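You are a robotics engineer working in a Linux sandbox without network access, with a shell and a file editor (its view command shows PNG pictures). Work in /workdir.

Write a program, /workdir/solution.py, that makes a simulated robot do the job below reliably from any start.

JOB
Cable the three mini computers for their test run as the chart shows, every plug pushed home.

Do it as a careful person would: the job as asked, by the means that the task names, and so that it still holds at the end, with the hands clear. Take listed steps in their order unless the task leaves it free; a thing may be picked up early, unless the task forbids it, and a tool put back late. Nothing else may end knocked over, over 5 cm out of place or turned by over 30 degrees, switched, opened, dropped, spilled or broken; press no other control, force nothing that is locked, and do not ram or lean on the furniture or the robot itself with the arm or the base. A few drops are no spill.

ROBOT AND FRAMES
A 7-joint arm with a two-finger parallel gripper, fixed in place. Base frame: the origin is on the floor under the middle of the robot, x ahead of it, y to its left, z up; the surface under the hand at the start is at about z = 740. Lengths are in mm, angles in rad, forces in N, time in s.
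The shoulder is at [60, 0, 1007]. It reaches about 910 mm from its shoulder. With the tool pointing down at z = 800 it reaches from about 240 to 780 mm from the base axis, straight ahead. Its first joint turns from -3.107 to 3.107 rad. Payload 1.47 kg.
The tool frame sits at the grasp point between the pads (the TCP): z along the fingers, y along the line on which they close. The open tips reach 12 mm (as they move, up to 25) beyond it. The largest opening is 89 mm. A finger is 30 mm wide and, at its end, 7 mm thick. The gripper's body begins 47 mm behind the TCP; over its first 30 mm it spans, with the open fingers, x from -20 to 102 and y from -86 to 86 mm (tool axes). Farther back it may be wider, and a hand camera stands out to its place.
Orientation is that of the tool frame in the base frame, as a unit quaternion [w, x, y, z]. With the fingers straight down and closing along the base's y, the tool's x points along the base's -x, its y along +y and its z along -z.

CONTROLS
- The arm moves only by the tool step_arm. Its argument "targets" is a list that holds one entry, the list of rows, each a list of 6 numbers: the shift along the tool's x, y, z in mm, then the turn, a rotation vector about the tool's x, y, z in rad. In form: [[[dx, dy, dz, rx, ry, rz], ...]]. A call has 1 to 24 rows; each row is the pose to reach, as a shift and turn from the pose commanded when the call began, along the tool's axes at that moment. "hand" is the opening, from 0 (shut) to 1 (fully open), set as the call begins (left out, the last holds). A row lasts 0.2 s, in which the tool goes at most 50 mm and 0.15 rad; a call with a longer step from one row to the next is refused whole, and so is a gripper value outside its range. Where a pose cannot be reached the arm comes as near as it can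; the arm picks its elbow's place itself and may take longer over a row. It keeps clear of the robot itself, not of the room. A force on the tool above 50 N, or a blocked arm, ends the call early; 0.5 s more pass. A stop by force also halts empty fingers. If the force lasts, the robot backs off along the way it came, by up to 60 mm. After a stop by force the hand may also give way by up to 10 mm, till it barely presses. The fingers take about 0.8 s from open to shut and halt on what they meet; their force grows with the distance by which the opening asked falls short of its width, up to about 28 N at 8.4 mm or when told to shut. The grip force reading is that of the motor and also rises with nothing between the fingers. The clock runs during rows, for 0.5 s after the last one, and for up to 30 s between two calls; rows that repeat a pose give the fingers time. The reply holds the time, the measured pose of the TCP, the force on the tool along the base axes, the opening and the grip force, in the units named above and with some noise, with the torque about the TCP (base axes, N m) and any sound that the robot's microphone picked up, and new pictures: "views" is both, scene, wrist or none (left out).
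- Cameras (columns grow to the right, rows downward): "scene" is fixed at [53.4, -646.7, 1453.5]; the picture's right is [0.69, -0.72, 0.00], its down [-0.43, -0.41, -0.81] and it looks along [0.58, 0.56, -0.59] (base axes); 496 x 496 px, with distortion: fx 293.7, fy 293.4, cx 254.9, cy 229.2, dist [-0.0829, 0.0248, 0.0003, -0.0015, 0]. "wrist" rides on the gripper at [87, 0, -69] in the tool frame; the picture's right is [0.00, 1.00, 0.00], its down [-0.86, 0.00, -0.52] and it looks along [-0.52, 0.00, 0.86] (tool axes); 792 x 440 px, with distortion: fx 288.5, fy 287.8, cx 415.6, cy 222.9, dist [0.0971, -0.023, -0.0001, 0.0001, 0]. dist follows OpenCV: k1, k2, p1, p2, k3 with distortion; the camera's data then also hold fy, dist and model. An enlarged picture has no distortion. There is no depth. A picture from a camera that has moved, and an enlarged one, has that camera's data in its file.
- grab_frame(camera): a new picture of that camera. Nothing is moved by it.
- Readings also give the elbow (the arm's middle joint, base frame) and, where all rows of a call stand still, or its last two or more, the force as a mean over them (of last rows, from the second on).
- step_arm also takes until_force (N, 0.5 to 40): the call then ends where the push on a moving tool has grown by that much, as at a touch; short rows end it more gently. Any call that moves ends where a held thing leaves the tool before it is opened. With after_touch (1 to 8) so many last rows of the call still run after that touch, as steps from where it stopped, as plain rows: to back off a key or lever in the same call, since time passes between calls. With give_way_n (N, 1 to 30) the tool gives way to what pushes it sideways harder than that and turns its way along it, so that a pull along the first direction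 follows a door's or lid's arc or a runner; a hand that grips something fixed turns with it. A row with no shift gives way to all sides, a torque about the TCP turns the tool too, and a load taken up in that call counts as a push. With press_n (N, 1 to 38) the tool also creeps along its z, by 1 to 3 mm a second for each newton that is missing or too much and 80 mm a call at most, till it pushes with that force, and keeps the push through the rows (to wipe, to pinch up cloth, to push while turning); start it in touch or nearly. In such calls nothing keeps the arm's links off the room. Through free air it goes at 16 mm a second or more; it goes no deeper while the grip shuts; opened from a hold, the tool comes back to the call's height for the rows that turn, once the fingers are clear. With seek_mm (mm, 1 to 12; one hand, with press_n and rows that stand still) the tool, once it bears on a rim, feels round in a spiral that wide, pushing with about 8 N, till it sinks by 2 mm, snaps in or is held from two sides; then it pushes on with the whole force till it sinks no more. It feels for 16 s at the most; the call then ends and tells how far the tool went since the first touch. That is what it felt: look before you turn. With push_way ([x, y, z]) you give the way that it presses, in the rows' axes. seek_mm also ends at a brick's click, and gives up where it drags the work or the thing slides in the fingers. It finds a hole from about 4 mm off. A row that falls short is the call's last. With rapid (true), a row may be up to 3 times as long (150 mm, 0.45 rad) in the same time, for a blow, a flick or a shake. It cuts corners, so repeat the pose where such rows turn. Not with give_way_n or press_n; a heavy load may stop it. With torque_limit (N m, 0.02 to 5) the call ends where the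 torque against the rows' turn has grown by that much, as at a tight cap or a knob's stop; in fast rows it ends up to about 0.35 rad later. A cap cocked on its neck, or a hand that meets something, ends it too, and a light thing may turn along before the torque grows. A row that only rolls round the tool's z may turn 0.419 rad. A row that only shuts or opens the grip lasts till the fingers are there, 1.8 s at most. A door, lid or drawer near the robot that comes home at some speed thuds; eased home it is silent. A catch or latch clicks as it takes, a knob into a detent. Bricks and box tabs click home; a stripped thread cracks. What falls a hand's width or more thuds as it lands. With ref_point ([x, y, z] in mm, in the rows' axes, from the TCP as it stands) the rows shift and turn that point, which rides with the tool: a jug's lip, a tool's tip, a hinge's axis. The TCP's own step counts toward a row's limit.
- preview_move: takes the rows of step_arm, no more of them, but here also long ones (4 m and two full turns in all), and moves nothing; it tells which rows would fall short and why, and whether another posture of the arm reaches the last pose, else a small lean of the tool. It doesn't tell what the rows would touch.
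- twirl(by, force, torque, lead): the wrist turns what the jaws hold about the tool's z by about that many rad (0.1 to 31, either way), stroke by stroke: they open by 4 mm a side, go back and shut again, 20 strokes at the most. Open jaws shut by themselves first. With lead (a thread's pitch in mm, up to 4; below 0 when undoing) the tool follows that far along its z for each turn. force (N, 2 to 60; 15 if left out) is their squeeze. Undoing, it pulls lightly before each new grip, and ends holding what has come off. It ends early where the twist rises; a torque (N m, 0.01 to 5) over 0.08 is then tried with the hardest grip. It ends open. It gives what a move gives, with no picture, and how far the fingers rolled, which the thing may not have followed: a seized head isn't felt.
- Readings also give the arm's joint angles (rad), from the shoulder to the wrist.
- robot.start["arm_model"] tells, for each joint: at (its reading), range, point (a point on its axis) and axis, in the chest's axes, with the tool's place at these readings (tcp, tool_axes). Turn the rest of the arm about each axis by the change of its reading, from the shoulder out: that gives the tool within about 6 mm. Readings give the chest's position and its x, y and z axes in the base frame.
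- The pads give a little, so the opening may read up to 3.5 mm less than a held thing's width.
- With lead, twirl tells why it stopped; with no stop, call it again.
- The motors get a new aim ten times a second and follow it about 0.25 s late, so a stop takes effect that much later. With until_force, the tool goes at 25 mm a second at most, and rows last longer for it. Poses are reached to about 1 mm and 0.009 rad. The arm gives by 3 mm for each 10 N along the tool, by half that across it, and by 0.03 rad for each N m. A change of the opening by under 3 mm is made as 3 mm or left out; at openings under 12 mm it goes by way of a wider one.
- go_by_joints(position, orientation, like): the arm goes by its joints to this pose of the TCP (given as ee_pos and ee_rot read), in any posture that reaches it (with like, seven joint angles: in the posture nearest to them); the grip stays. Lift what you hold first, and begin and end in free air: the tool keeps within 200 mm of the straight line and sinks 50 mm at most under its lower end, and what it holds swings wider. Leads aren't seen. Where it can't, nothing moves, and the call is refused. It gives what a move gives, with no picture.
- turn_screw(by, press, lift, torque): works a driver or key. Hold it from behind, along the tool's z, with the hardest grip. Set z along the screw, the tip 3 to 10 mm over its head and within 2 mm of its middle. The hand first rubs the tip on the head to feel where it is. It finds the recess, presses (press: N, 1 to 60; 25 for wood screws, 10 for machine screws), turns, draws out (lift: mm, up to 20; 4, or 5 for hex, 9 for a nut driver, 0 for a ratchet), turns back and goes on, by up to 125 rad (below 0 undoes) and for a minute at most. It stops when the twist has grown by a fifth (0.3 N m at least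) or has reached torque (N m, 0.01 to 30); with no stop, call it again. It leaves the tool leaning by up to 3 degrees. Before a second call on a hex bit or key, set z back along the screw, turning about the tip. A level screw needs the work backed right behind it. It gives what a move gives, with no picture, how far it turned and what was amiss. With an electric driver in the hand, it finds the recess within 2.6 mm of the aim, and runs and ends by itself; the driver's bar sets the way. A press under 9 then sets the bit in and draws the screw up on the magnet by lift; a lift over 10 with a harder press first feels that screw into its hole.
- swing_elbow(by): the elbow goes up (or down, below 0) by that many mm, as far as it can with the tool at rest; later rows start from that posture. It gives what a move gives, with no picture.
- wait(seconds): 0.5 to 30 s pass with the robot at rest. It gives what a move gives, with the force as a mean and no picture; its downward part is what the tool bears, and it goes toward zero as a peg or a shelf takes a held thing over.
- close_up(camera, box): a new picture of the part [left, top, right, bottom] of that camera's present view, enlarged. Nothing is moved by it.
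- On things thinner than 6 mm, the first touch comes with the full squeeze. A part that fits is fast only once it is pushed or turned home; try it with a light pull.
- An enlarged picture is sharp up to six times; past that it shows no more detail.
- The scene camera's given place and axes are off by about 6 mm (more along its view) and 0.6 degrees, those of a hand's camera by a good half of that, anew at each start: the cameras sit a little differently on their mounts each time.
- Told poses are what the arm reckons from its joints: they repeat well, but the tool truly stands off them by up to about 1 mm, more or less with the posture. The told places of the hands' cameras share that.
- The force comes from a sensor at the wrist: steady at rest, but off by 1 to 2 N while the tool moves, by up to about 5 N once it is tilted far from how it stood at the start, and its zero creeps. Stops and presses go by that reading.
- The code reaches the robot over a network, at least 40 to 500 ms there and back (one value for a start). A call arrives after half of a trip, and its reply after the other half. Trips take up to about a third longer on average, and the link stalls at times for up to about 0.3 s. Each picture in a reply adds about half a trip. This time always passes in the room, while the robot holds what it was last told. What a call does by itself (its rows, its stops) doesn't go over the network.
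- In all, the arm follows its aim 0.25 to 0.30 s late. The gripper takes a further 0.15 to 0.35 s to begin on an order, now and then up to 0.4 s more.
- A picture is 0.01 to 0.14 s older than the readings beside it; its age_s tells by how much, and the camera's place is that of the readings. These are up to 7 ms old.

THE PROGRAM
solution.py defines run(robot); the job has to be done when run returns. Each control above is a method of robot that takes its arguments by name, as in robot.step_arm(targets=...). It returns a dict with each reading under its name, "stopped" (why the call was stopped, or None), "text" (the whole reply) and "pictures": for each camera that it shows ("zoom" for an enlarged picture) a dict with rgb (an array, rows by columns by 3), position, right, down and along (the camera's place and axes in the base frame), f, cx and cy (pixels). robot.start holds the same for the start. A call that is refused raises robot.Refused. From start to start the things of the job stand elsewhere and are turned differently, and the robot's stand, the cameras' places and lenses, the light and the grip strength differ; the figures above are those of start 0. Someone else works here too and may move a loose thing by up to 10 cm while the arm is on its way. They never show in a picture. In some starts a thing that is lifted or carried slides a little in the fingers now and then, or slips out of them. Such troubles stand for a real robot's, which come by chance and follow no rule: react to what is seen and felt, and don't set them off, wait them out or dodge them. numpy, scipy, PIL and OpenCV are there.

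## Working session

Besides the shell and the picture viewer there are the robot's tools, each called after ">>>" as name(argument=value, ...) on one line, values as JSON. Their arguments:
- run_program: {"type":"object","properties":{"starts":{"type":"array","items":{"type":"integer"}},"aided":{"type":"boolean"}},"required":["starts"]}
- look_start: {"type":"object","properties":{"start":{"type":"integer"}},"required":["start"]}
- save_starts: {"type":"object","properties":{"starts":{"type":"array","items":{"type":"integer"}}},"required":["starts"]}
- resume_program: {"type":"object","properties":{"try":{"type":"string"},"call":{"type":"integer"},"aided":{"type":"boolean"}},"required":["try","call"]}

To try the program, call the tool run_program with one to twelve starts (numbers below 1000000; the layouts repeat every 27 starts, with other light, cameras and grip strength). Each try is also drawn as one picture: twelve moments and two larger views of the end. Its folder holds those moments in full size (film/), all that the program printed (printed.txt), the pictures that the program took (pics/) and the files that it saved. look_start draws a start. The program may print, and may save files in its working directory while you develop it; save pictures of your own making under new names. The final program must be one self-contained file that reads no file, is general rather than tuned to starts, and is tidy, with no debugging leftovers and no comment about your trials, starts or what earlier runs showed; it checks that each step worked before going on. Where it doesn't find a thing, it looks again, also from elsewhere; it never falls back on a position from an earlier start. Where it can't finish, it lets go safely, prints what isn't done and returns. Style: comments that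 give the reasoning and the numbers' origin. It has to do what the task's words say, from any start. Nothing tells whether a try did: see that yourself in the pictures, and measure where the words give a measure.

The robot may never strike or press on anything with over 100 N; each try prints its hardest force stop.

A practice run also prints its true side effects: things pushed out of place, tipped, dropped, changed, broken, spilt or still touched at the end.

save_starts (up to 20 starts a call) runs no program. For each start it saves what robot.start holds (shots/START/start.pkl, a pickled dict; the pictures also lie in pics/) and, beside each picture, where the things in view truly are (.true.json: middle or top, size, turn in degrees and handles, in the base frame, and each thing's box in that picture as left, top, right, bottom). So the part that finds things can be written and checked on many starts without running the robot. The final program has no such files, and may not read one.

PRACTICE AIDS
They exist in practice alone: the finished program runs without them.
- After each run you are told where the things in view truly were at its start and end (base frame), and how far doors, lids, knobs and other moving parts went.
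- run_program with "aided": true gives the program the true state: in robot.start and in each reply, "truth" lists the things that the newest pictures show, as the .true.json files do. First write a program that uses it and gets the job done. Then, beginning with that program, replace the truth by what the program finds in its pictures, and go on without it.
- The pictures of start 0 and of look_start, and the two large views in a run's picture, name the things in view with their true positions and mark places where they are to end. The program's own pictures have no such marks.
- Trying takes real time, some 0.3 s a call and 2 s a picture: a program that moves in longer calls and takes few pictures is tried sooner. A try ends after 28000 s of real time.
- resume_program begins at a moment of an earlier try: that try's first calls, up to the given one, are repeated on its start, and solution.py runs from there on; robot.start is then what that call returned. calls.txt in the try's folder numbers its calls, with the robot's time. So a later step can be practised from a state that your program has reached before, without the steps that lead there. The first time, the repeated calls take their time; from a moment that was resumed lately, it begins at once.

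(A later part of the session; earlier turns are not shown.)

```bash
cd /workdir/my; sed -n 262,555p src/g_job.py
```

```text
    def home(self, name, colour):
        """The plug as it sits when it is home: its body flush with the box."""
        axes = frame(-self.rail.state[3])
        plug = Plug(colour, self.rail.socket(name) - axes[:, 0] * BODY / 2, axes)
        plug.socket, plug.score = name, 0.9
        return plug

    def covering(self, link, lead):
        """How much of the lead would lie under the link's cord, which arches out like half an ellipse."""
        left, right = self.rail.socket(link.left), self.rail.socket(link.right)
        span = left[1] - right[1]
        axes = BODY + BOOT + 0.45 * np.sqrt(CORD_LENGTH[link.colour] ** 2 - span ** 2) + 25, span / 2 + 30
        points = np.r_[[plug.centre for plug in lead.ends], lead.path]
        radius = np.linalg.norm((points - (left + right) / 2)[:, :2] / axes, axis=1)
        under = np.clip((1.15 - radius) / 0.3, 0, 1)
        return under[:2].sum() + 0.5 * under[2:].mean()

    def is_tight(self, link):
        """Has its cord less than 100 mm to spare?  Two bends and a turn round another cord take that much."""
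        span = np.linalg.norm(self.rail.socket(link.left) - self.rail.socket(link.right))
        return CORD_LENGTH[link.colour] - span < 100

    def find_weaves(self):
        """Two folded leads that merely overlap cross twice.  Four crossings hold them together."""
        leads = sorted(self.leads, key=lambda lead: -lead.path[:, 1].mean())
        jobs = [job for colour in COLOURS
                for job in zip(self.open_links(colour), (lead for lead in leads if lead.colour == colour))]
        pairs = [(crossings(one.path, other.path), {a, b}) for (a, one), (b, other) in itertools.combinations(jobs, 2)]
        for count, links in sorted(pairs, key=lambda pair: -pair[0]):
            # Leads with cord to spare reach their sockets all the same.  A third one across a weave is part of it.
            if (count >= 4 and any(map(self.is_tight, links))) or (count >= 2 and links & self.woven):
                self.woven |= links

    def rank(self, link):
        """Woven leads go first, while there is room.  The last of them has the longest way round, so it needs slack."""
        return 2 if link not in self.woven else 1 - self.is_tight(link)

    def choose(self):
        """The next link and its lead: one that is begun, else the first in the order that buries least."""
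        begun = self.begun_links()
        waiting = [(link, lead) for link in sorted(begun, key=lambda link: len(self.tried[link]))
                   for lead in self.leads if self.serves(lead, link)]
        if waiting and len(self.tried[waiting[0][0]]) < PATIENCE + 2:
            return waiting[0]
        links = [link for link in self.open_links() if link not in begun]
        fitting = [[k for k, lead in enumerate(self.leads) if self.serves(lead, link)] for link in links]
        fitting = [ks + [None] * (len(ks) < len(self.open_links(link.colour))) for ks, link in zip(fitting, links)]
        best = np.inf, waiting[0] if waiting else (None, None)
        for picks in itertools.product(*fitting):
            jobs = [(link, self.leads[k]) for link, k in zip(links, picks) if k is not None]
            if not jobs or len(set(picks) - {None}) < len(jobs):
                continue
            cover = np.array([[self.covering(link, lead) + 3 * (self.rank(link) > self.rank(later))
                               for later, lead in jobs] for link, _ in jobs])
            orders = np.array(list(itertools.permutations(range(len(jobs)))))
            # A lead that has been worked on keeps its turn, but gives it up from the third fruitless step on.
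            tries = np.array([len(self.tried[link]) for link, _ in jobs])
            costs = ((tries - 2.5) / 2 * (tries > 0))[orders[:, 0]]
            for i, j in itertools.combinations(range(len(jobs)), 2):
                costs += cover[orders[:, i], orders[:, j]]
            # Like leads go to the nearest links.
            travel = sum(abs(plug.centre[1] - self.rail.socket(name)[1]) ** 2 / 200 ** 2
                         for link, lead in jobs for plug, name in zip(lead.ends, link[1:]))
            cost = costs.min() + travel + 100 * (len(links) - len(jobs))
            if cost < best[0]:
                best = cost, jobs[orders[costs.argmin(), 0]]
        return best[1]

    def fixed(self):
        """Points on what the hand must not touch: the rail and the seated plugs."""
        box = lattice(np.linspace(-1.8, 1, 8), (-1, 0, 1), (-1, 1)).reshape(-1, 3)
        return np.concatenate([self.rail.shell()] + [plug.centre + box * plug.half for plug in self.plugged.values()])

    def tilts(self, things, side):
        """The tilts at which the arm reaches all of these things, and can push on those in sockets."""
        def reaches(thing, tilt):
            tcp, tool = Grasp(6.5, (5, 5), tilt, flipped=not side).pose(thing, self.rail.bench)
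            aim = tcp + thing.axes[:, 0] * 16 * bool(thing.socket)      # 40 N take an aim that much deeper
            return self.arm.posture(aim, tool, side) is not None

        # Flipped, it takes 0.3 rad to keep the camera 25 mm clear of the monitor's screen.
        return [tilt for tilt in TILTS[0 if side else 3:] if all(reaches(thing, tilt) for thing in things)]

    def best_option(self, link, lead, scene):
        """Which end to take, with the wrist at which side, and how."""
        todo = [name for name in link[1:] if name not in self.plugged]
        options = []
        for plug, name in zip([plug for plug in lead.ends if not plug.socket], todo):
            home = self.home(name, link.colour)
            cost = distance(plug, home) / 200 + 3 * plug.on_side
            if len(todo) == 2:
                # Once this end is in, the cord's spring turns the other outward, which fixes the wrist's side.
                other, side = (link.right, -1) if name == link.left else (link.left, 1)
                cost += 2 * (not self.tilts([self.home(other, link.colour)], side))
            for side in (self.arm.side, -self.arm.side, 0):
                tilts = self.tilts([plug, home], side)
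                if tilts:
                    grasp = plan_grasp(plug, scene, self.fixed(), BACKS, GAPS, tilts[::2], not side)
                    # From 30 degrees of roll on, the fingers would turn a video plug on its side.
                    grasp.cost += EASY * (plug.kind is VIDEO and abs(plug.roll) > 0.4)
                    grasp.cost += EASY * any(np.linalg.norm(plug.centre - place) < 5 for place in self.used)
                    options.append(Option(cost + grasp.cost + 1.5 * (not side), plug, name, side, grasp))
                    break
        return min(options, key=lambda option: option.cost + 10 * (option.grasp.cost > EASY), default=None)

    def spots_near_hand(self, nearest, farthest):
        """Places for a plug on the bench, within these distances from the rail."""
        return lattice(self.rail.face(0) - np.arange(nearest, farthest + 1, 20),
                       self.arm.tcp[1] + np.arange(-120, 121, 20), (self.rail.bench + 6,)).reshape(-1, 3)

    def crowding(self, lead, plugs, scene, steps):
        """What it costs to shift these ends of a lead by each of the steps: they belong on open bench."""
        points = scene.obstacles[0]
        # An end's own half of the cord goes with it; crossing the other half would twist the lead.
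        own = [lead.path[::1 if plug is lead.ends[0] else -1][:len(lead.path) // 2 + 1] for plug in plugs]
        own += [plug.centre + np.outer(np.arange(-24, 15, 4), plug.axes[:, 0]) for plug in plugs]
        points = points[cKDTree(np.concatenate(own)).query(points)[0] > plugs[0].half[1] + 4][::3]
        spots = np.array([plug.centre + steps for plug in plugs])
        room, depth = np.linalg.norm(points[:, :2] - spots[..., None, :2], axis=-1), self.depth(spots)
        costs = np.clip((48 - room) / 20, 0, 1).sum(-1) / 15 + np.linalg.norm(steps, axis=1) / 100
        costs += np.maximum(75 - depth, 0) + np.maximum(depth - 260, 0) / 5
        costs += np.maximum(np.linalg.norm(spots[..., :2], axis=-1) - 720, 0) + 50 * (scene.at(spots) == UNKNOWN)
        for end in lead.ends:
            if end.socket:      # the cord has to reach, and its spring takes the plug some 50 mm back to the rail
                costs += np.maximum(np.linalg.norm(spots - end.tail, axis=-1) - CORD_LENGTH[end.colour] + 40, 0)
                costs += np.maximum(75 + 50 - depth, 0) / 10
                # Laid on the side away from its socket, the plug would curl the cord, which then twists it over.
                goal, = (self.rail.socket(name) for name in LINK_OF[end.socket][1:] if name != end.socket)
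                costs += np.maximum(100 - (spots - end.tail)[..., 1] * np.sign(goal - end.tail)[1], 0) / 20
        return np.mean(costs + [4 * self.fenced(lead, scene, places) for places in spots], 0)

    def barred(self, lead, scene, starts, steps):
        """For each of these steps from its start: is the arch of a finished link in the way?"""
        points, colours = (part[::3] for part in scene.obstacles)
        done = [link.colour for link in self.finished_links()]
        points = points[np.isin(colours, done) & (points[:, 2] > self.rail.bench + 18)
                        & (cKDTree(lead.path).query(points)[0] > 10)
                        & (cKDTree([end.centre for end in lead.ends]).query(points)[0] > 25)]
        points, steps = (points[:, None] - starts)[..., :2], np.array(steps)[..., :2]
        along = np.clip(np.sum(points * steps, -1) / np.sum(steps ** 2, -1), 0, 1)
        near = np.linalg.norm(points - along[..., None] * steps, axis=-1) < FINGER
        return np.sum(near & (along > 0), 0) > 13      # some 10 mm of cord

    def fenced(self, lead, scene, places):
        """Would a plug at these places lie under an arch, or between it and the rail?"""
        return self.barred(lead, scene, places + (15, 0, 0), (-150, 0, 0)) & (self.depth(places) < 220)

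    def is_buried(self, link, lead, scene):
        """Does it lie under arches, with no end plugged in?  Lifted from there it would wind round them.

        A woven lead cannot be drawn out instead: its plugs would jam in the weave.
        """
        loose = np.array([end.centre for end in lead.ends if not end.socket])
        return len(loose) == 2 and link not in self.woven and self.fenced(lead, scene, loose).any()

    # ------------------------------------------------------------ handling

    def holds(self, thing):
        """Is it between the fingers in any way: on its side, by its boot or across its corners?"""
        return 0.55 < self.arm.opening / (2 * thing.half[1]) < 1.35

    def holds_squarely(self, plug):
        # The round nose of a power plug does not mind how it is rolled.
        return -1.6 < self.arm.opening - plug.kind.width < (4.2 if plug.kind is POWER else 1.6)

    def withdraw(self, opening):
        """Let go and rise clear."""
        arm = self.arm
        arm.grip(max(opening, arm.opening + 5))
        arm.rise(self.rail.bench + TIP + HOVER + 15, self.rail.face(arm.tcp[1]) - 60)

    def hover(self, thing, grasp):
        tcp, tool = grasp.pose(thing, self.rail.bench)
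        return self.arm.look(tcp + grasp.entry - HOVER * tool[:, 2] / -tool[2, 2], tool).label(self.rail)

    def close_on(self, thing, grasp):
        """From hovering over it, go down and shut the fingers.  False if something was in the way."""
        arm = self.arm
        tcp, tool = grasp.pose(thing, self.rail.bench)
        dip = min(thing.dip, thing.centre[2] - self.rail.bench)
        over = tcp - tool[:, 2] * (dip + (15 if grasp.entry.any() else 16))     # the tips just above it
        arm.grip(grasp.opening(thing))
        if not arm.move(over + grasp.entry, tool, guard=TOUCH):
            return False
        if not arm.settle(over, tool, TOUCH, min(0.6 * min(grasp.gaps), 1.3)):
            return False
        arm.move(tcp, tool, stride=2, guard=4)      # the bench is hard: only 10 mm a second meet it gently
        # Resting on a cord the tips still have the upper half of a plug between them.
        if not arm.is_at(tcp, tool, 2.5 if grasp.shallow else 5.5):
            return False
        arm.grip(0)
        return True

    def take(self, thing, grasp):
        """Grasp it and bring it back under where the fingers came down."""
        arm = self.arm
        if self.close_on(thing, grasp) and self.holds(thing):
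            centre = (thing.centre - arm.tcp) @ arm.tool * (1, 0, 1)
            held = Held(thing, centre, np.arcsin(arm.tool[:, 2] @ heading(thing.yaw)) - thing.pitch, grasp.flipped)
            # Low, it passes under arched cords; if a finger meets a lying one, higher.
            exit_at = (arm.tcp + grasp.entry)[:2]
            for rise in (6, 11) if grasp.entry.any() else ():
                arm.move(arm.tcp + (0, 0, rise), guard=TOUCH)
                if arm.move(np.r_[exit_at, arm.tcp[2]], guard=TOUCH):
                    break
            return held
        self.used.append(thing.centre)
        self.withdraw(grasp.opening(thing))
        return None

    def pick(self, option, scene, wary):
        """Lift the plug, if a last look shows it still there."""
        arm, plug = self.arm, option.plug
        arm.take_side(option.side)
        view = self.hover(plug, option.grasp)
        if plug.likeness([view]) < (0.5 * plug.score - 0.1 if wary else -0.3):
            return None
        held = self.take(plug.fit(scene.views + [view], self.rail.bench), option.grasp)
        if held:
            arm.move(arm.tcp + (0, 0, self.rail.bench + CARRY - plug.centre[2]), guard=TOUCH)
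        return held

    def tipping_pose(self, held, centre, sense):
        """Where to let go so that a plug on its side falls flat, or None."""
        # Rolled by 49 degrees it is past its balance.  23 mm up, hand and forearm still clear the bench.
        for roll, yaw in itertools.product((0.85 * sense, -0.85 * sense), (held.plug.yaw, 0.0)):
            tcp, tool = pose_for(held, np.r_[centre[:2], self.rail.bench + 23], yaw, roll)
            clear = tool[0, 2] > -0.15 and (depth_in_hand((self.fixed() - tcp) @ tool, 25) < -8).all()
            if clear and self.arm.posture(tcp, tool, 0 if held.flipped else self.arm.side) is not None:
                return tcp, tool
        return None

    def put_down(self, held, centre, sense=1):
        """Lay the plug flat on the bench there, or where the cord lets it go."""
        arm, plug = self.arm, held.plug
        plug.axes = arm.tool @ tool_frame(0, held.tilt, flipped=held.flipped).T      # as it points now
        on_side = plug.kind is not POWER and abs(arm.opening - plug.kind.height) < 1.2
        tipping = on_side and self.tipping_pose(held, centre, sense)
        tcp, tool = tipping or pose_for(held, np.r_[centre[:2], self.rail.bench + plug.half[2] + 2], plug.yaw)
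        if arm.opening > CORD_RADIUS:
            arm.move(np.r_[tcp[:2], max(arm.tcp[2], tcp[2] + 60)], tool, guard=TOUCH)
            arm.move(np.r_[arm.tcp[:2], tcp[2] + 14], guard=4)
            arm.move(np.r_[arm.tcp[:2], tcp[2]], stride=1.5, guard=4)
        plug.centre = np.r_[(arm.tcp + arm.tool @ held.centre)[:2], self.rail.bench + plug.half[2]]
        if tipping:
            arm.grip(plug.kind.height + 9)
            arm.move(arm.tcp - arm.tool[:, 2] * 35, stride=5, guard=TOUCH)
            arm.move(arm.tcp + (0, 0, 70), tool_frame(plug.yaw, held.tilt, flipped=held.flipped), guard=TOUCH)
        self.withdraw(2 * plug.half[1] + 10)

    def feed(self, way, rest, limit):
        """Push on, each time 9 N harder than the plug resists, up to the limit.  True once it has snapped home."""
        arm = self.arm
        for _ in range(14):
            force = (rest - arm.force) @ way
            if "snap" in arm.heard or force > limit or arm.opening < 3:
                break
            if not arm.push(way * min(force + 9, limit + 4), rest):
                break
        return "snap" in arm.heard

    def push_home(self, way, rest):
        """The snap comes a millimetre before the plug is flush, so one more push follows it."""
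        arm = self.arm
        if self.feed(way, rest, 36.5):       # plugs take up to about 35 N
            arm.push(way * np.clip((rest - arm.force) @ way + 8, 20, 36), rest)
        return "snap" in arm.heard

    def is_caught(self, rest):
        """Is the nose in a socket?  Then the hand cannot step aside."""
        arm = self.arm
        aside = arm.tool[:, 1] * 7
        arm.push(aside, rest)
        caught = (rest - arm.force) @ unit(aside) > 3.5
        arm.ease(rest)
        return caught

    def enter(self, mouth, tool, way, rest):
        """Bring the nose into the socket; mouth is the TCP's place when it meets the face."""
        arm = self.arm
        arm.move(mouth + way * 8, tool, stride=1.5, guard=3.5)
        touch = (arm.tcp - mouth) @ way
        # A nose that has found its socket slides on under a light push; on the rim it stands.
        if self.feed(way, rest, 13) or (arm.tcp - mouth) @ way > max(touch, 0) + 3 or self.is_caught(rest):
            return True
        arm.move(mouth + way * (touch - 1.5), tool, stride=2)
        arm.stay(9, press_n=12, push_way=(way @ arm.tool).tolist(), seek_mm=7)
        return "snap" in arm.heard or self.is_caught(rest)

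    def carry(self, tcp, tool):
        """Take a held plug there, at this height.  Its cord may have to slide through a tangle."""
        arm = self.arm
        rest, beyond = arm.force, tcp + (0, np.copysign(25, tcp[1] - arm.tcp[1]), 0)     # to win some slack
        if arm.move(tcp, tool, guard=TOUCH):
```

```bash
cd /workdir/my; cat src/e_arm.py src/f_grasp.py; cat drift.py; cat build.sh; cat debug.py
```

```text
# ---------------------------------------------------------------- the arm

FULLY_OPEN = 89.0
CAMERA_SEAT = np.array([87.0, 0.0, -69.0])
TOUCH = 5.0              # N; well above the sensor's noise, and about the least that pulls a plug out
LOOPS = 945.0            # the TCP's height at which the fingers pass over a twisted cord that stands on end
JOINT_GIVE = 1.13e-6     # rad per N mm by which each joint yields to a load
WRIST_GIVE = np.array([0.18, 0.18, 0.36])    # and the mm per N that come on top, in the tool's axes


class Arm:
    """Moves in true coordinates: the told pose, corrected by the arm's model."""

    def __init__(self, robot):
        self.robot, self.model = robot, ArmModel(robot.start)
        self.flipped = False
        self.heard = set()      # a plug snaps as it goes home, and pops as it comes out
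        self.wary = False       # a cord has caught a finger
        self.note(robot.start)
        self.free = self.force  # what the sensor last read in free air

    def note(self, reply):
        self.reply, self.joints = reply, np.array(reply["joint angles"])
        self.tcp, self.tool = self.model.true_pose(told_pose(reply), self.model.forward(self.joints)[2])
        self.opening, self.force = reply["opening"], np.array(reply["force"], float)
        self.miss = np.zeros(6)
        for line in reply.get("text", "").splitlines():
            if line.startswith("heard"):
                self.heard.update(re.findall("snap|pop", line))
        self.side = 1 if self.joints[6] > 0 else -1

    def posture(self, tcp, tool, side):
        """Joint angles for the pose, or None if it is not in easy reach.

        With the camera toward the robot the last joint is near one of its two ends: side 1 or -1.
        Side 0 is the middle of its range, where the hand is flipped.
        """
        bearing, yaw = np.arctan2(tcp[1], tcp[0]), np.arctan2(-tool[0, 1], tool[1, 1])
        # The hand turns from straight ahead by half a turn at most, the shorter way.
        last = bearing - yaw + side * np.pi if side else bearing - wrap(yaw + np.pi)
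        # Swinging the elbow out takes the wrist about 0.3 rad past its end, less with the arm stretched.
        if abs(last) > (np.pi + np.interp(np.hypot(*tcp[:2]), (600, 740), (0.35, 0.12)) if side else 2.8):
            return None
        seed = bearing + 0.6 * side, 0.6, -0.7 * side, 1.9, 0.5 * side, 0.9, np.clip(last, -2.6, 2.6)
        joints = self.model.inverse(tcp, tool, seed)
        return joints if joints is not None and joints[3] > 0.8 else None

    def take_side(self, side, anew=False):
        """Have the wrist at this side and the shoulder unwound; turn high over the bench, far from the monitor."""
        wound = abs(wrap(self.joints[0] - np.arctan2(self.tcp[1], self.tcp[0]))) > 1.3
        if side == self.side and not (wound or anew or self.flipped):
            return
        tool = tool_frame(flipped=not side)
        x, y, z, w = Rotation.from_matrix(tool).as_quat()
        for reach, height, width in ((380, 1000, 150), (430, 1060, 0)):
            tcp = np.array([reach, -80.0 * side, height])
            self.travel(np.r_[reach, self.tcp[1].clip(-width, width), height])
            with contextlib.suppress(self.robot.Refused):
                self.note(self.robot.go_by_joints(position=tcp.tolist(), orientation=[w, x, y, z],
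                                                  like=self.posture(tcp, tool, side).tolist()))
                self.flipped = not side
                return

    def way_to(self, tcp, tool):
        """The shift and turn to that pose, in the tool's axes."""
        return np.r_[(tcp - self.tcp) @ self.tool, Rotation.from_matrix(self.tool.T @ tool).as_rotvec()]

    def is_at(self, tcp, tool, tolerance):
        """Within tolerance mm, a turn counted at the end of a 60 mm lever."""
        way = self.way_to(tcp, tool)
        return max(np.linalg.norm(way[:3]), 60 * np.linalg.norm(way[3:])) < tolerance

    def move(self, tcp, tool=None, stride=45.0, guard=None, opening=None, look=False, over=0):
        """Go to the pose, straight or by way of the height over, stride mm a row, stopping at guard N.

        True if it got there.
        """
        tool = self.tool if tool is None else tool
        options = {} if guard is None else {"until_force": guard}
        if opening is not None:
            options["hand"] = opening / FULLY_OPEN
        while True:
            # Rows count from the commanded pose, which is not told.  Of the last move's miss
            # about half is chance, and by that much the commanded pose differs from the read one.
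            way, up = self.way_to(tcp, tool) - self.miss / 2, np.r_[self.tool[2], 0, 0, 0]
            corners = 0 * way, up * max(over - self.tcp[2], 0), way + up * max(over - tcp[2], 0), way
            rows = []
            for a, b in zip(corners, corners[1:]):
                count = np.linalg.norm((b - a).reshape(2, 3), axis=1) / (stride, 0.13)
                rows += np.linspace(a, b, int(np.ceil(count.max())) + 1)[1:].tolist()
            # A picture is older than the readings, so it waits three rows for the arm to be still.
            rows += [way.tolist()] * (3 if look else int(not rows))
            last = len(rows) <= 24
            views = {"views": "wrist"} if look and last else {}
            before = self.tcp, self.tool
            self.note(self.robot.step_arm(targets=[rows[:24]], **options, **views))
            if self.reply["stopped"]:
                return False
            if self.is_at(tcp, tool, 5) and last:
                self.miss = self.way_to(tcp, tool)
                return True
            if last or self.is_at(*before, 4):
                return False

    def rise(self, height, front=np.inf):
        """Go up by feel, and no farther forward than front."""
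        for _ in range(6):
            if self.tcp[2] > height - 1 or self.move(np.r_[self.tcp[0] - 6, self.tcp[1], height], guard=TOUCH):
                break
            # A taut cord clings to the pads, and drops once it is slack.  The guard counts that release, too.
            pull = self.force - self.free
            slack = self.tcp + 25 * unit(pull * (1, 1, 0))
            slack[0] = min(slack[0], max(front, self.tcp[0]))
            self.move(slack, guard=TOUCH + np.linalg.norm(pull), opening=min(self.opening + 6, FULLY_OPEN))
        else:
            self.wary = True

    def travel(self, tcp, tool=None, opening=FULLY_OPEN, look=False):
        """Hop over the cords with an empty hand.  Once one has caught a finger all the same, feel the way."""
        clinging = np.linalg.norm(self.force - self.free) > 2.5     # the reading itself varies by 1 to 2 N
        self.move(tcp, tool, guard=8 if self.wary or clinging else None, opening=opening, look=look, over=LOOPS)
        if self.reply["stopped"]:
            self.wary = True
            self.rise(LOOPS)
        else:
            self.free = self.force

    def settle(self, tcp, tool, guard, tolerance):
        """A move ends up to a millimetre or two off; short ones take that out."""
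        for _ in range(3):
            if self.is_at(tcp, tool, tolerance) or not self.move(tcp, tool, guard=guard):
                break
        return self.is_at(tcp, tool, 2.5)

    def stay(self, rows, **options):
        self.note(self.robot.step_arm(targets=[[[0.0] * 6] * rows], **options))

    def push(self, force, rest):
        """Shift the aim so that the hand bears with this force on what holds it; rest is the reading without one.

        The arm is stiffest along the line from its shoulder.  Just aiming deeper would
        push up to 30 degrees askew, and jam a plug.
        """
        lever = self.model.forward(self.joints)[2][:3]
        give = JOINT_GIVE * lever @ lever.T + self.tool * WRIST_GIVE @ self.tool.T
        shift = give @ (force - rest + self.force) @ self.tool
        count = 1 + int(np.linalg.norm(shift) / 2.5)
        shares = np.minimum(np.arange(1, count + 2) / count, 1)
        self.note(self.robot.step_arm(targets=[np.outer(shares, np.r_[shift, 0, 0, 0]).tolist()]))
        return not self.reply["stopped"]

    def ease(self, rest):
        """Take the load off the hand."""
        for _ in range(3):
            if np.linalg.norm(self.force - rest) > 3:
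                self.push(np.zeros(3), rest)

    def grip(self, opening):
        self.stay(1, hand=opening / FULLY_OPEN)

    def look(self, tcp, tool):
        """Go there with the fingers wide open, and take a picture."""
        self.travel(tcp, tool, look=True)
        if "wrist" not in self.reply["pictures"] or self.opening < FULLY_OPEN - 3:
            self.stay(3, hand=1.0, views="wrist")
        return View(self.reply, self.model)
# ---------------------------------------------------------------- choosing a grasp

TIP = 24.8           # how far the nearly shut fingertips reach beyond the TCP
FINGER = 15.0        # half a finger's width
HOVER = 80.0         # the fingertips clear the boxes (74 high) and the arched cords (50) from here
# The hand by height above its tips: its reach forward, backward (the camera) and beyond a pad.
HAND = np.array([(0, 15, 15, 8), (12, 15, 15, 8), (16, 15, 15, 13), (38, 15, 15, 14), (47, 15, 15, 21),
                 (56, 17, 17, 34), (66, 18, 18, 42), (70, 20, 102, 48), (100, 38, 102, 54)], float).T
BACKS = (6.5, 10, 14, 18, 21)      # grasps from just behind a plug's middle to its rear end
GAPS = ((5, 5), (2, 6), (6, 2), (2.5, 2.5))
CORD_GAPS = ((10, 10), (10, 5), (5, 10)) + GAPS      # a cord may shift as the fingers come
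ENTRIES = np.array([(0, 0, 0)] + [r * heading(a) for r in (12, 24, 36, 50) for a in np.arange(8) * np.pi / 4])


def depth_in_hand(points, opening):
    """How deep these points (tool axes) lie in the hand, with the space between its fingers."""
    height = TIP - points[..., 2]
    front, back, side = (np.interp(height, HAND[0], row) for row in HAND[1:])
    x, y = points[..., 0], points[..., 1]
    depth = np.minimum(np.minimum(front + x, back - x), opening / 2 + side - abs(y))
    return np.where(height > 0, depth, -np.inf)


class Grasp:
    """A way to take a plug, or a stretch of cord, from above, in terms of that thing's pose."""

    def __init__(self, back, gaps, tilt, shallow=False, flipped=False):
        self.back = back          # of the fingers' middle, behind the thing's
        self.gaps = gaps          # left and right of it before the fingers shut
        self.tilt, self.flipped = tilt, flipped
        self.shallow = shallow    # the fingertips stay above a cord that lies beside it
        self.entry = ENTRIES[0]   # where the fingers come down, to slide in from there
        self.cost = 0.12 * max(back - 6.5, 0) + 0.12 * (10 - sum(gaps)) + 0.05 * abs(gaps[0] - gaps[1])
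        self.cost += 2 * tilt + shallow * (0.8 + 6 * tilt)

    def opening(self, thing):
        return 2 * thing.half[1] + sum(self.gaps)

    def pose(self, thing, bench):
        tool = tool_frame(thing.yaw, thing.pitch + self.tilt, flipped=self.flipped)
        point = thing.centre + frame(thing.yaw, thing.pitch) @ (-self.back, (self.gaps[0] - self.gaps[1]) / 2, 0)
        corner = max(bench + 0.8, point[2] - thing.dip - (0.8 if self.shallow else 7.5))
        tips = corner + FINGER * abs(tool[2, 0])
        return point + tool[:, 2] * ((tips - point[2]) / tool[2, 2] - TIP), tool


def plan_grasp(thing, scene, fixed, backs, gaps, tilts, flipped):
    """The cheapest grasp.  A cord under a finger costs about 5; fixed points must be left alone."""
    points, colours = scene.obstacles
    near = np.linalg.norm(points[:, :2] - thing.centre[:2], axis=1) < 110
    points, colours = points[near], colours[near]
    fixed = fixed[np.linalg.norm(fixed[:, :2] - thing.centre[:2], axis=1) < 170]
    # The thing's own cells bulge by some 3 mm to its sides, and by up to 20 toward the cameras.
    x, y, z = ((points - thing.centre) @ frame(thing.yaw, thing.pitch)).T
    own = (abs(y) < thing.half[1] + 3.5) & (z < thing.half[2] + 20) & (x < thing.half[0] + 8)
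    own &= colours == thing.colour
    points, arched = points[~own], z[~own] > thing.half[2] + 5
    low, high = points[~arched], points[arched][::2]
    low[:, 2] = np.maximum(low[:, 2] - 3.75, scene.rail.bench + 2 * CORD_RADIUS)   # cells stand too tall
    # On the way out the thing must not catch under a cord or a seated plug.
    tip = thing.half[0] + thing.kind.nose
    x, y, z = np.moveaxis((np.r_[high, fixed] - thing.centre - ENTRIES[:, None]) @ frame(thing.yaw), -1, 0)
    snags = np.sum((x > -thing.half[0]) & (x < tip + 2) & (abs(y) < thing.half[1] + 2) & (z > 0), 1) / 10
    snags += np.where(ENTRIES.any(1), 0.6 + np.linalg.norm(ENTRIES, axis=1) / 40, 0)
    if thing.dip:       # coming from the side, the fingers may push a cord away
        snags += np.minimum(abs(ENTRIES @ thing.axes[:, 1]) / 6, 2)
    grasps = [Grasp(*choice, flipped) for choice in itertools.product(backs, gaps, tilts, (False, True))]
    for grasp in grasps:
        tcp, tool = grasp.pose(thing, scene.rail.bench)
        grasp.cost += np.clip(depth_in_hand((low - tcp) @ tool, grasp.opening(thing)) / 2 + 0.25, 0, 1).sum() / 12
        grasp.cost += 20 * (depth_in_hand((fixed - tcp) @ tool, grasp.opening(thing)) > -2.5).any()
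    best = None
    for grasp in sorted(grasps, key=lambda g: g.cost):
        if best and grasp.cost >= best.cost:
            break
        tcp, tool = grasp.pose(thing, scene.rail.bench)
        starts, opening = tcp + ENTRIES[:, None], grasp.opening(thing)
        costs = snags + np.clip(depth_in_hand((high - starts) @ tool, opening) / 3 + 0.7, 0, 1).sum(1) / 10
        costs += 20 * (depth_in_hand((fixed - starts) @ tool, opening) > -2.5).any(1)
        grasp.entry, grasp.cost = ENTRIES[costs.argmin()], grasp.cost + costs.min()
        best = min(best or grasp, grasp, key=lambda g: g.cost)
    return best
# drift.py globs: sideways drift of the hand while pushing in insert()
import re,glob,sys,numpy as np
rows=[]
for f in sorted(sum((glob.glob('/workdir/runs/'+g+'*/trace.txt') for g in sys.argv[1:]),[])):
    seq=None; grasp=''
    for l in open(f):
        m=re.match(r'\s+#(\d+) \d+s step (\{.*?\}) (\[.*?\]) F (\[.*?\]) op (\S+)',l)
        if m:
            p=np.array(eval(m[3])); F=np.array(eval(m[4]))
            if "'until_force': 3.5" in m[2] or 'seek' in m[2]: seq=[]; p0=p; n=int(m[1]); snap=False; seek='seek' in m[2]
            elif seq is not None and m[2]=='{}' and not snap:
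                seq.append((p-p0,F)); snap='snap' in l
        elif l.startswith('take('): grasp=l[6:9]+re.search(r'<grasp \S+( .*?) e\[',l)[1]; seq=None
        elif l.startswith('insert(') and seq:
            d=np.array([s[0] for s in seq]); rows.append((abs(d[:,2]).max(),abs(d[:,1]).max(),d[-1,0],snap,'True' in l[-14:],-min(s[1][0] for s in seq),f.split('/')[-2],n,grasp,seek)); seq=None
z=np.array([r[0] for r in rows]); s=np.array([r[3] for r in rows]); print(len(rows),'snapped z pct',np.percentile(z[s],[50,90,99,100]),'y',np.percentile([r[1] for r in rows if r[3]],[50,90,99,100]))
for r in sorted(rows,key=lambda r:r[0]):
    if r[0]>3.5 or not r[3]: print('z%.1f y%.1f x%.0f snap%d ok%d F%.0f %s@%d %s %s'%(*r[:9],'seek'*r[9]))
#!/bin/bash
# build.sh [dev]: concatenates the sources into solution.py
cd /workdir/my
python3 - "$@" <<'P'
import glob,sys
s='\n\n'.join(open(f).read().rstrip('\n')+'\n' for f in sorted(glob.glob('src/*.py')))
if len(sys.argv)>1: s+='\nINHAND = %s\n'%('inhand' in sys.argv)+open('debug.py').read()
open('/workdir/solution.py','w').write(s); print(len(s.splitlines()),'lines')
P


# ================================================================ development only
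import pickle, time, traceback
np.set_printoptions(suppress=True, precision=2, linewidth=200)
_PAL = np.array([(90,90,90),(235,235,235),(0,200,230),(40,40,220),(40,170,40),(220,90,30),(0,0,0)], np.uint8)
_NAMES = '? bench yellow red green blue black'.split()
class _Tap:
    def __init__(s, robot):
        s.r = robot; s.start = robot.start; s.Refused = robot.Refused; s.n = 0
        s.f = open('log.pkl', 'wb'); s.t = open('trace.txt', 'w'); s.dump('start', {}, robot.start); s.depth = 0; s.clock = 0
    def dump(s, name, kw, r):
        r = dict(r); r['pictures'] = {k: dict(p, rgb=cv2.imencode('.png', np.ascontiguousarray(p['rgb']), [cv2.IMWRITE_PNG_COMPRESSION, 1])[1]) for k, p in r.get('pictures', {}).items()}
        pickle.dump((name, kw, r), s.f); s.f.flush()
    def say(s, *a):
        print(*a, file=s.t, flush=True)
    def __getattr__(s, name):
        def call(**kw):
            r = getattr(s.r, name)(**kw); s.n += 1; s.dump(name, kw, r)
            if 'seek_mm' in kw: _event('seek')
            s.snaps = getattr(s, '__dict__').get('snaps', 0) + ('snap' in r.get('text', '').partition('heard')[2][:30])
            if 'pop' in r.get('text', '').partition('heard')[2][:30]: _event('POP')
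            if 'ee_pos' in r:
                s.clock = r['clock']
                extra = [l[:70] for l in r['text'].splitlines() if l.startswith(('heard', 'the tool went', 'stops so'))]
                s.say('      #%d %.0fs' % (s.n, r['clock']), name[:4], {k: (round(v, 2) if isinstance(v, float) else v) for k, v in kw.items() if k in ('hand', 'until_force', 'seek_mm', 'press_n')},
                      r['ee_pos'], 'F', r['force'], 'op', r['opening'], 'j', r['joint angles'][0], r['joint angles'][6], 'REACH' * ('out of reach' in r['text']), (r['stopped'] or '')[:60], *extra)
            return r
        return call
def _topview(sc, k=2):
    c = sc.cells; occ = np.zeros(c.shape, bool); occ[tuple(np.rint((sc.obstacles[0] - sc.origin) / sc.CELL).astype(int).T)] = True
    top = c.shape[2] - 1 - occ[..., ::-1].argmax(-1)
    lab = np.where(occ.any(-1), np.take_along_axis(c, top[..., None], -1)[..., 0], np.where(c[..., 2] > 0, 1, 0))
    im = _PAL[lab].astype(float); h = np.where(occ.any(-1), top, 0)[..., None] / 30.
    im = (im * (1 - h) + h * np.array([255, 0, 255])).astype(np.uint8)
    im = cv2.resize(im[::-1, ::-1], None, fx=k, fy=k, interpolation=cv2.INTER_NEAREST)
    def px(p):
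        p = np.asarray(p, float); i = (p[..., :2] - sc.origin[:2]) / sc.CELL[:2]
        return np.stack([(c.shape[1] - 0.5 - i[..., 1]) * k, (c.shape[0] - 0.5 - i[..., 0]) * k], -1).round().astype(np.int32)
    return im, px
def _drawplug(im, px, p, col=(255, 0, 255)):
    c = np.array([(1, 1), (1, -1), (-1, -1), (-1, 1)]) * p.half[:2] @ p.axes[:, :2].T + p.centre
    cv2.polylines(im, [px(c)], True, col, 1); cv2.line(im, tuple(map(int, px(p.centre))), tuple(map(int, px(p.centre + 24 * p.axes[:, 0]))), col, 1)
    cv2.putText(im, '%.2f' % p.score, tuple(map(int, px(p.centre + 32 * p.axes[:, 0]) + [-12, 0])), 0, 0.4, col, 1)
def _show(x):
    if isinstance(x, Plug): return '<%s %s y%.0f p%.0f r%.0f s%.2f %s>' % (_NAMES[x.colour], x.centre.round(1), *np.degrees([x.yaw, x.pitch, x.roll]), x.score, x.socket or 'SIDE' * x.on_side)
    if isinstance(x, Grasp): return '<grasp c%.1f b%.0f %s t%.2f %s e%s>' % (x.cost, x.back, x.gaps, x.tilt, 'shallow' * x.shallow + 'FLIP' * x.flipped, x.entry[:2].round())
    if isinstance(x, Lead): return 'Lead(%s %s n%d)' % (_show(x.ends[0]), _show(x.ends[1]), len(x.path))
    if isinstance(x, Link): return x.left + '-' + x.right
    if isinstance(x, Scene): return 'scene'
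    if isinstance(x, float): return '%.2f' % x
    if isinstance(x, np.ndarray): return str(x.round(1)) if x.size < 10 else 'array'
    if isinstance(x, (tuple, list)): return '(' + ', '.join(map(_show, x)) + ')' if not (x and isinstance(x[0], View)) else '%d views' % len(x)
    return str(x)[:40]
_TAP = None; _EVENTS = []; _IM = [None]
def _hook(cls, name, after=None):
    f = getattr(cls, name)
    def g(self, *a, **k):
        t = time.process_time(); r = f(self, *a, **k)
        _TAP.say('%s%s -> %s [%.1fs]' % (name, _show(a), _show(r), time.process_time() - t))
        if after: after(self, a, r)
        return r
    setattr(cls, name, g)
def _stock(job, a, r):
    sc, found = r; im, px = _topview(sc, 2 if len(a) > 2 else 1.5)
    for lead in found:
        cv2.polylines(im, [px(lead.path)], False, (255, 255, 0), 1)
        for p in lead.ends: _drawplug(im, px, p)
    name = 'top_%03d.png' % _TAP.n; cv2.putText(im, name[:-4], (4, 14), 0, 0.5, (0, 255, 255), 1); cv2.imwrite(name, im); _IM[0] = im, px, name
def _drawgrasp(job, thing, g):
    im, px, name = _IM[0]; tcp, tool = g.pose(thing, job.rail.bench); w = g.opening(thing) / 2
    for e, col in ((g.entry, (0, 200, 200)), (0, (0, 128, 255))):
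        for s in (1, -1):
            cv2.polylines(im, [px(np.array([(15, s * w, TIP), (15, s * (w + 8), TIP), (-15, s * (w + 8), TIP), (-15, s * w, TIP)]) @ tool.T + tcp + e)], True, col, 1)
    cv2.putText(im, _show(g), (4, 30), 0, 0.45, (0, 255, 255), 1); cv2.imwrite(name, im)
def _event(text): _EVENTS.append('%s@%d' % (text, _TAP.n))
_hook(Job, 'take_stock', _stock)
_hook(Job, 'best_option', lambda j, a, r: r and _drawgrasp(j, r.plug, r.grasp))
_hook(Job, 'take', lambda j, a, r: (_drawgrasp(j, *a), r or _event('take-fail')))
_hook(Job, 'pick', lambda j, a, r: (a[0].side or _event('flip'), r or _event('pick-fail')))
_hook(Job, 'insert', lambda j, a, r: r or _event('insert-fail'))
for _n in ('pull_out', 'put_down', 'survey_all', 'press_again', 'draw_out', 'recover'): _hook(Job, _n, lambda j, a, r, n=_n: _event(n))
for _n in ('choose', 'push_home', 'is_buried', 'prepare', 'enter', 'is_caught'): _hook(Job, _n)
_hook(Job, 'inspect', lambda j, a, r: (_TAP.say('doubtful', j.doubtful), j.doubtful and _event('doubt:' + ','.join(j.doubtful))))
_hook(Rail, 'calibrate')
_hook(Job, 'start_afresh', lambda j, a, r: r and _event('AFRESH'))
_sense = righting_sense
def righting_sense(lead, plug):
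    _TAP.say('area', np.cross(lead.path, np.roll(lead.path, -1, axis=0)).sum(0) @ frame(plug.yaw) / 2); return _sense(lead, plug)
_hook(Job, 'tipping_pose', lambda j, a, r: _event('tip' if r else 'no-tip'))
_work = Job.work
def _work2(job, steps):
    _work(job, steps); _event('END snaps=%d' % _TAP.snaps)
    face, green = job.rail.state[:2]; job.turn_to(-200)
    views = [job.look_from(face - dx, green + dy, h).label(job.rail) for dx, dy, h in ((110, 20, 228), (240, -40, 250), (150, -130, 228), (260, -230, 250), (110, -280, 228), (200, -350, 228))]
    sc = Scene(views, job.rail, (face - 300, green - 420), (face + 10, green + 160)); im, px = _topview(sc, 1); out = []
    hubs = [job.home('HUB ' + k, BLACK) for k in 'ABC']
    for c, col in (('RED', (0, 0, 255)), ('GREEN', (0, 200, 0)), ('BLUE', (255, 100, 0))):
        r = sc.trace(job.home(c + ' 12V', BLACK), hubs); k = int(np.argmin([x[0] for x in r])); out.append('%s%.0f' % ('ABC'[k], r[k][0]))
        if r[k][1] is not None: cv2.polylines(im, [px(r[k][1])], False, col, 1)
    cv2.imwrite('final.png', im); _EVENTS.append('black:' + ','.join(out))
Job.work = _work2
_run = run
def run(robot):
    global _TAP
    _TAP = _Tap(robot); _EVENTS.clear()
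    try: _run(_TAP)
    except Exception:
        _TAP.say(traceback.format_exc()); print(traceback.format_exc()[-900:])
    print('calls', _TAP.n, 'clock', _TAP.clock, *_EVENTS)
```

```bash
cd /workdir/my; python3 drift.py 03 04 | cut -c1-150; cat ed.py; cat st.py; grep -n "def crossings" -A16 src/*.py
```

```text
628 snapped z pct [1.    1.5   2.408 5.4  ] y [0.5 1.3 2.  3.1]
z0.2 y7.3 x-0 snap0 ok0 F-0 038_start328@413 gre b6 (5, 5) t0.08 shallow seek
z0.5 y5.6 x-1 snap0 ok0 F1 035_start102@415 blu b6 (5, 5) t0.08  seek
z1.0 y0.5 x6 snap0 ok1 F37 036_start220@149 blu b6 (5, 5) t0.24  
z1.0 y0.8 x6 snap0 ok1 F37 038_start355@97 blu b6 (5, 5) t0.24  
z1.1 y0.7 x6 snap0 ok1 F38 037_start220@91 blu b6 (5, 5) t0.24  
z1.2 y0.6 x7 snap0 ok1 F37 035_start156@264 blu b6 (5, 5) t0.32 FLIP 
z1.2 y0.8 x8 snap0 ok1 F37 036_start247@141 blu b6 (5, 5) t0.32  
z1.2 y1.1 x9 snap0 ok1 F35 037_start220@43 blu b6 (5, 5) t0.24  
z1.2 y1.1 x12 snap0 ok1 F35 035_start102@144 gre b6 (5, 5) t0.08  
z1.2 y5.0 x-0 snap0 ok0 F4 035_start247@850 blu b6 (5, 5) t0.08 shallow seek
z1.2 y0.7 x6 snap0 ok1 F37 038_start301@70 blu b6 (5, 5) t0.24  
z1.3 y0.5 x7 snap0 ok1 F36 036_start274@46 blu b6 (5, 5) t0.08  
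z1.4 y1.0 x6 snap0 ok1 F37 035_start274@158 gre b6 (5, 5) t0.40  
z1.4 y1.3 x6 snap0 ok1 F36 037_start274@44 blu b6 (5, 5) t0.24  
z1.5 y0.8 x8 snap0 ok1 F37 033_start88@268 blu b6 (5, 5) t0.32  
z1.5 y0.5 x8 snap0 ok1 F35 038_start301@552 gre b6 (5, 5) t0.24  
z1.5 y1.0 x7 snap0 ok1 F37 038_start328@78 blu b6 (5, 5) t0.32  
z1.6 y0.9 x8 snap0 ok1 F35 033_start90@107 gre b6 (5, 5) t0.08  
z1.6 y0.7 x12 snap0 ok1 F34 041_start158@310 yel b6 (5, 5) t0.08  
z2.1 y1.1 x6 snap0 ok1 F37 041_start158@251 yel b6 (5, 5) t0.24  
z2.3 y1.0 x5 snap0 ok1 F39 032_start166@534 bla b6 (5, 5) t0.32 FLIP 
z2.3 y0.7 x7 snap0 ok1 F35 036_start247@277 bla b6 (6, 2) t0.24  
z2.4 y1.3 x4 snap0 ok1 F38 033_start97@422 bla b6 (5, 5) t0.08  
z2.4 y0.4 x14 snap0 ok1 F41 035_start156@537 yel b6 (5, 5) t0.24  
z2.5 y1.7 x3 snap0 ok1 F38 035_start102@1046 yel b6 (6, 2) t0.08 shallow 
z2.7 y0.5 x4 snap0 ok1 F37 033_start91@322 bla b6 (5, 5) t0.08  
z2.8 y0.4 x3 snap0 ok1 F38 032_start78@271 red b6 (5, 5) t0.08  seek
z2.8 y1.0 x6 snap0 ok1 F35 033_start193@445 bla b6 (5, 5) t0.08  
z3.6 y1.0 x6 snap0 ok1 F37 041_start154@627 bla b6 (5, 5) t0.32 FLIP 
z3.9 y1.4 x8 snap1 ok1 F18 032_start80@497 bla b21 (5, 5) t0.40  
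z3.9 y0.7 x13 snap1 ok1 F23 041_start150@71 gre b6 (5, 5) t0.08  
z4.3 y0.6 x14 snap1 ok1 F38 035_start127@78 gre b6 (5, 5) t0.08  
z4.8 y1.9 x16 snap1 ok1 F28 041_start154@242 red b21 (5, 5) t0.40  
z5.1 y1.3 x17 snap0 ok1 F36 037_start220@597 red b10 (5, 5) t0.40  
z5.4 y0.8 x16 snap1 ok1 F37 035_start127@648 red b6 (5, 5) t0.08  
z6.0 y1.6 x6 snap0 ok1 F37 032_start77@356 yel b6 (5, 5) t0.32 shallowFLIP 
z7.4 y0.8 x17 snap0 ok1 F36 031_start92@136 bla b21 (6, 2) t0.24  
z7.4 y1.1 x14 snap0 ok1 F38 038_start301@378 bla b18 (5, 5) t0.40  
z8.1 y2.3 x28 snap0 ok1 F41 032_start166@282 blu b21 (6, 2) t0.40  seek
z9.7 y1.3 x18 snap0 ok1 F38 032_start81@203 yel b10 (5, 5) t0.40  
z10.1 y6.5 x22 snap0 ok0 F41 037_start220@526 bla b21 (5, 5) t0.40  
z10.1 y0.8 x20 snap0 ok1 F41 037_start274@327 gre b6 (5, 5) t0.32 FLIP 
z11.5 y1.9 x28 snap0 ok1 F38 032_start79@784 bla b21 (5, 5) t0.24 shallow 
z13.7 y0.8 x28 snap0 ok1 F37 035_start247@449 bla b21 (6, 2) t0.40  
z13.8 y3.4 x23 snap0 ok1 F22 041_start163@319 yel b14 (5, 5) t0.40  
z16.0 y6.0 x20 snap0 ok0 F20 032_start80@287 yel b14 (6, 2) t0.40  
z17.5 y5.3 x20 snap0 ok1 F33 036_start247@501 gre b6 (5, 5) t0.32 FLIP 
z18.6 y5.6 x24 snap0 ok0 F36 035_start109@311 yel b14 (5, 5) t0.40  
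z43.8 y5.9 x60 snap0 ok0 F31 041_start136@313 yel b14 (5, 5) t0.40  
z50.0 y5.9 x60 snap0 ok0 F26 041_start131@563 yel b18 (5, 5) t0.08 shallow 
def sub(f,a,b,n=1):
    s=open(f).read(); assert s.count(a)>=1,(f,a); assert n!=1 or s.count(a)==1,(f,a,s.count(a)); open(f,'w').write(s.replace(a,b))
def between(f,a,b,new):
    s=open(f).read(); i=s.index(a); j=s.index(b,i) if b else len(s); open(f,'w').write(s[:i]+new+s[j:])
A,B,R,D,E,F,G=['/workdir/my/src/%s.py'%n for n in 'a_head b_view c_rail d_scene e_arm f_grasp g_job'.split()]
# st.py RUN a b: compact story: leads found, options, handles
import sys,re,glob
d=glob.glob('/workdir/runs/'+sys.argv[1]+'*')[0]; a,b=int(sys.argv[2]),int(sys.argv[3]); n=0
def sh(l):
    l=re.sub(r'(\d)\.\d+(?=[ \]])',r'\1',l); l=re.sub(r'(\d)\.(?=[ \]])',r'\1',l); l=re.sub(r' p-?\d r-?\d ',' ',l); l=re.sub(r' +',' ',l).replace('[ ','[').replace(' ]',']').replace(' >','>')
    l=re.sub(r'<(\w)\w+ \[[^\]]*\] y\S+ s\S+ ([A-Z][A-Z0-9 ]+)>',lambda m:m[0] if 'SIDE' in m[2] else '<'+m[2]+'>',l)
    return re.sub(r' \[\d+\.\ds\]$','',l)
for l in open(d+'/trace.txt'):
    m=re.match(r'\s+#(\d+)',l); l=l.rstrip()
    if m: n=int(m[1]); continue
    if not a<=n<=b: continue
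    if l.startswith('take_stock'):
        t=l[l.index('(scene, (')+9:]; leads=re.findall(r'Lead\((.*?n\d+)\)',t)
        if '(2, 3' in l and len(leads)>2: print(n,'ALL',len(leads),'leads')
        else: print(n,'ALL' if '(2, 3' in l else 'near',*map(sh,leads))
    elif l.startswith('choose'): print(n,'==',l[l.index('-> (')+4:].split(',')[0])
    elif l.startswith('best_option'): print(n,'  opt',sh(l[l.index('scene) ->')+9:])[:110])
    elif l.startswith('take('): print(n,'  take',sh(l[5:l.index(') ->')])[:90],'FAIL'*('-> None' in l))
    elif l.startswith('is_buried') and 'True' in l: print(n,'  buried')
    elif l.startswith(('insert','pull_out','recover','put_down','press_again','inspect','draw_out')): print(n,' ',l[:l.index('(')],re.sub(r' \[.*','',l.rpartition('->')[2]))
src/d_scene.py:130:def crossings(one, other):
src/d_scene.py-131-    """How often two paths cross, seen from above."""
src/d_scene.py-132-    def straddles(a, b):
src/d_scene.py-133-        sides = np.cross(np.diff(a, axis=0)[:, None], b - a[:-1, None])[..., 2] > 0
src/d_scene.py-134-        return sides[:, 1:] != sides[:, :-1]
src/d_scene.py-135-
src/d_scene.py-136-    one, other = (ndimage.uniform_filter1d(path, 3, axis=0, mode="nearest") for path in (one, other))
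src/d_scene.py-137-    return np.sum(straddles(one, other) & straddles(other, one).T)
src/d_scene.py-138-
src/d_scene.py-139-
src/d_scene.py-140-class Scene:
src/d_scene.py-141-    """The space over the bench, carved by several views into cells of each lead's colour."""
src/d_scene.py-142-    CELL = np.array([1.5, 1.5, 3.0])
src/d_scene.py-143-    LEVELS = 21      # up to just above the sockets
src/d_scene.py-144-
src/d_scene.py-145-    def __init__(self, views, rail, near, far):
src/d_scene.py-146-        self.views, self.rail = views, rail
```

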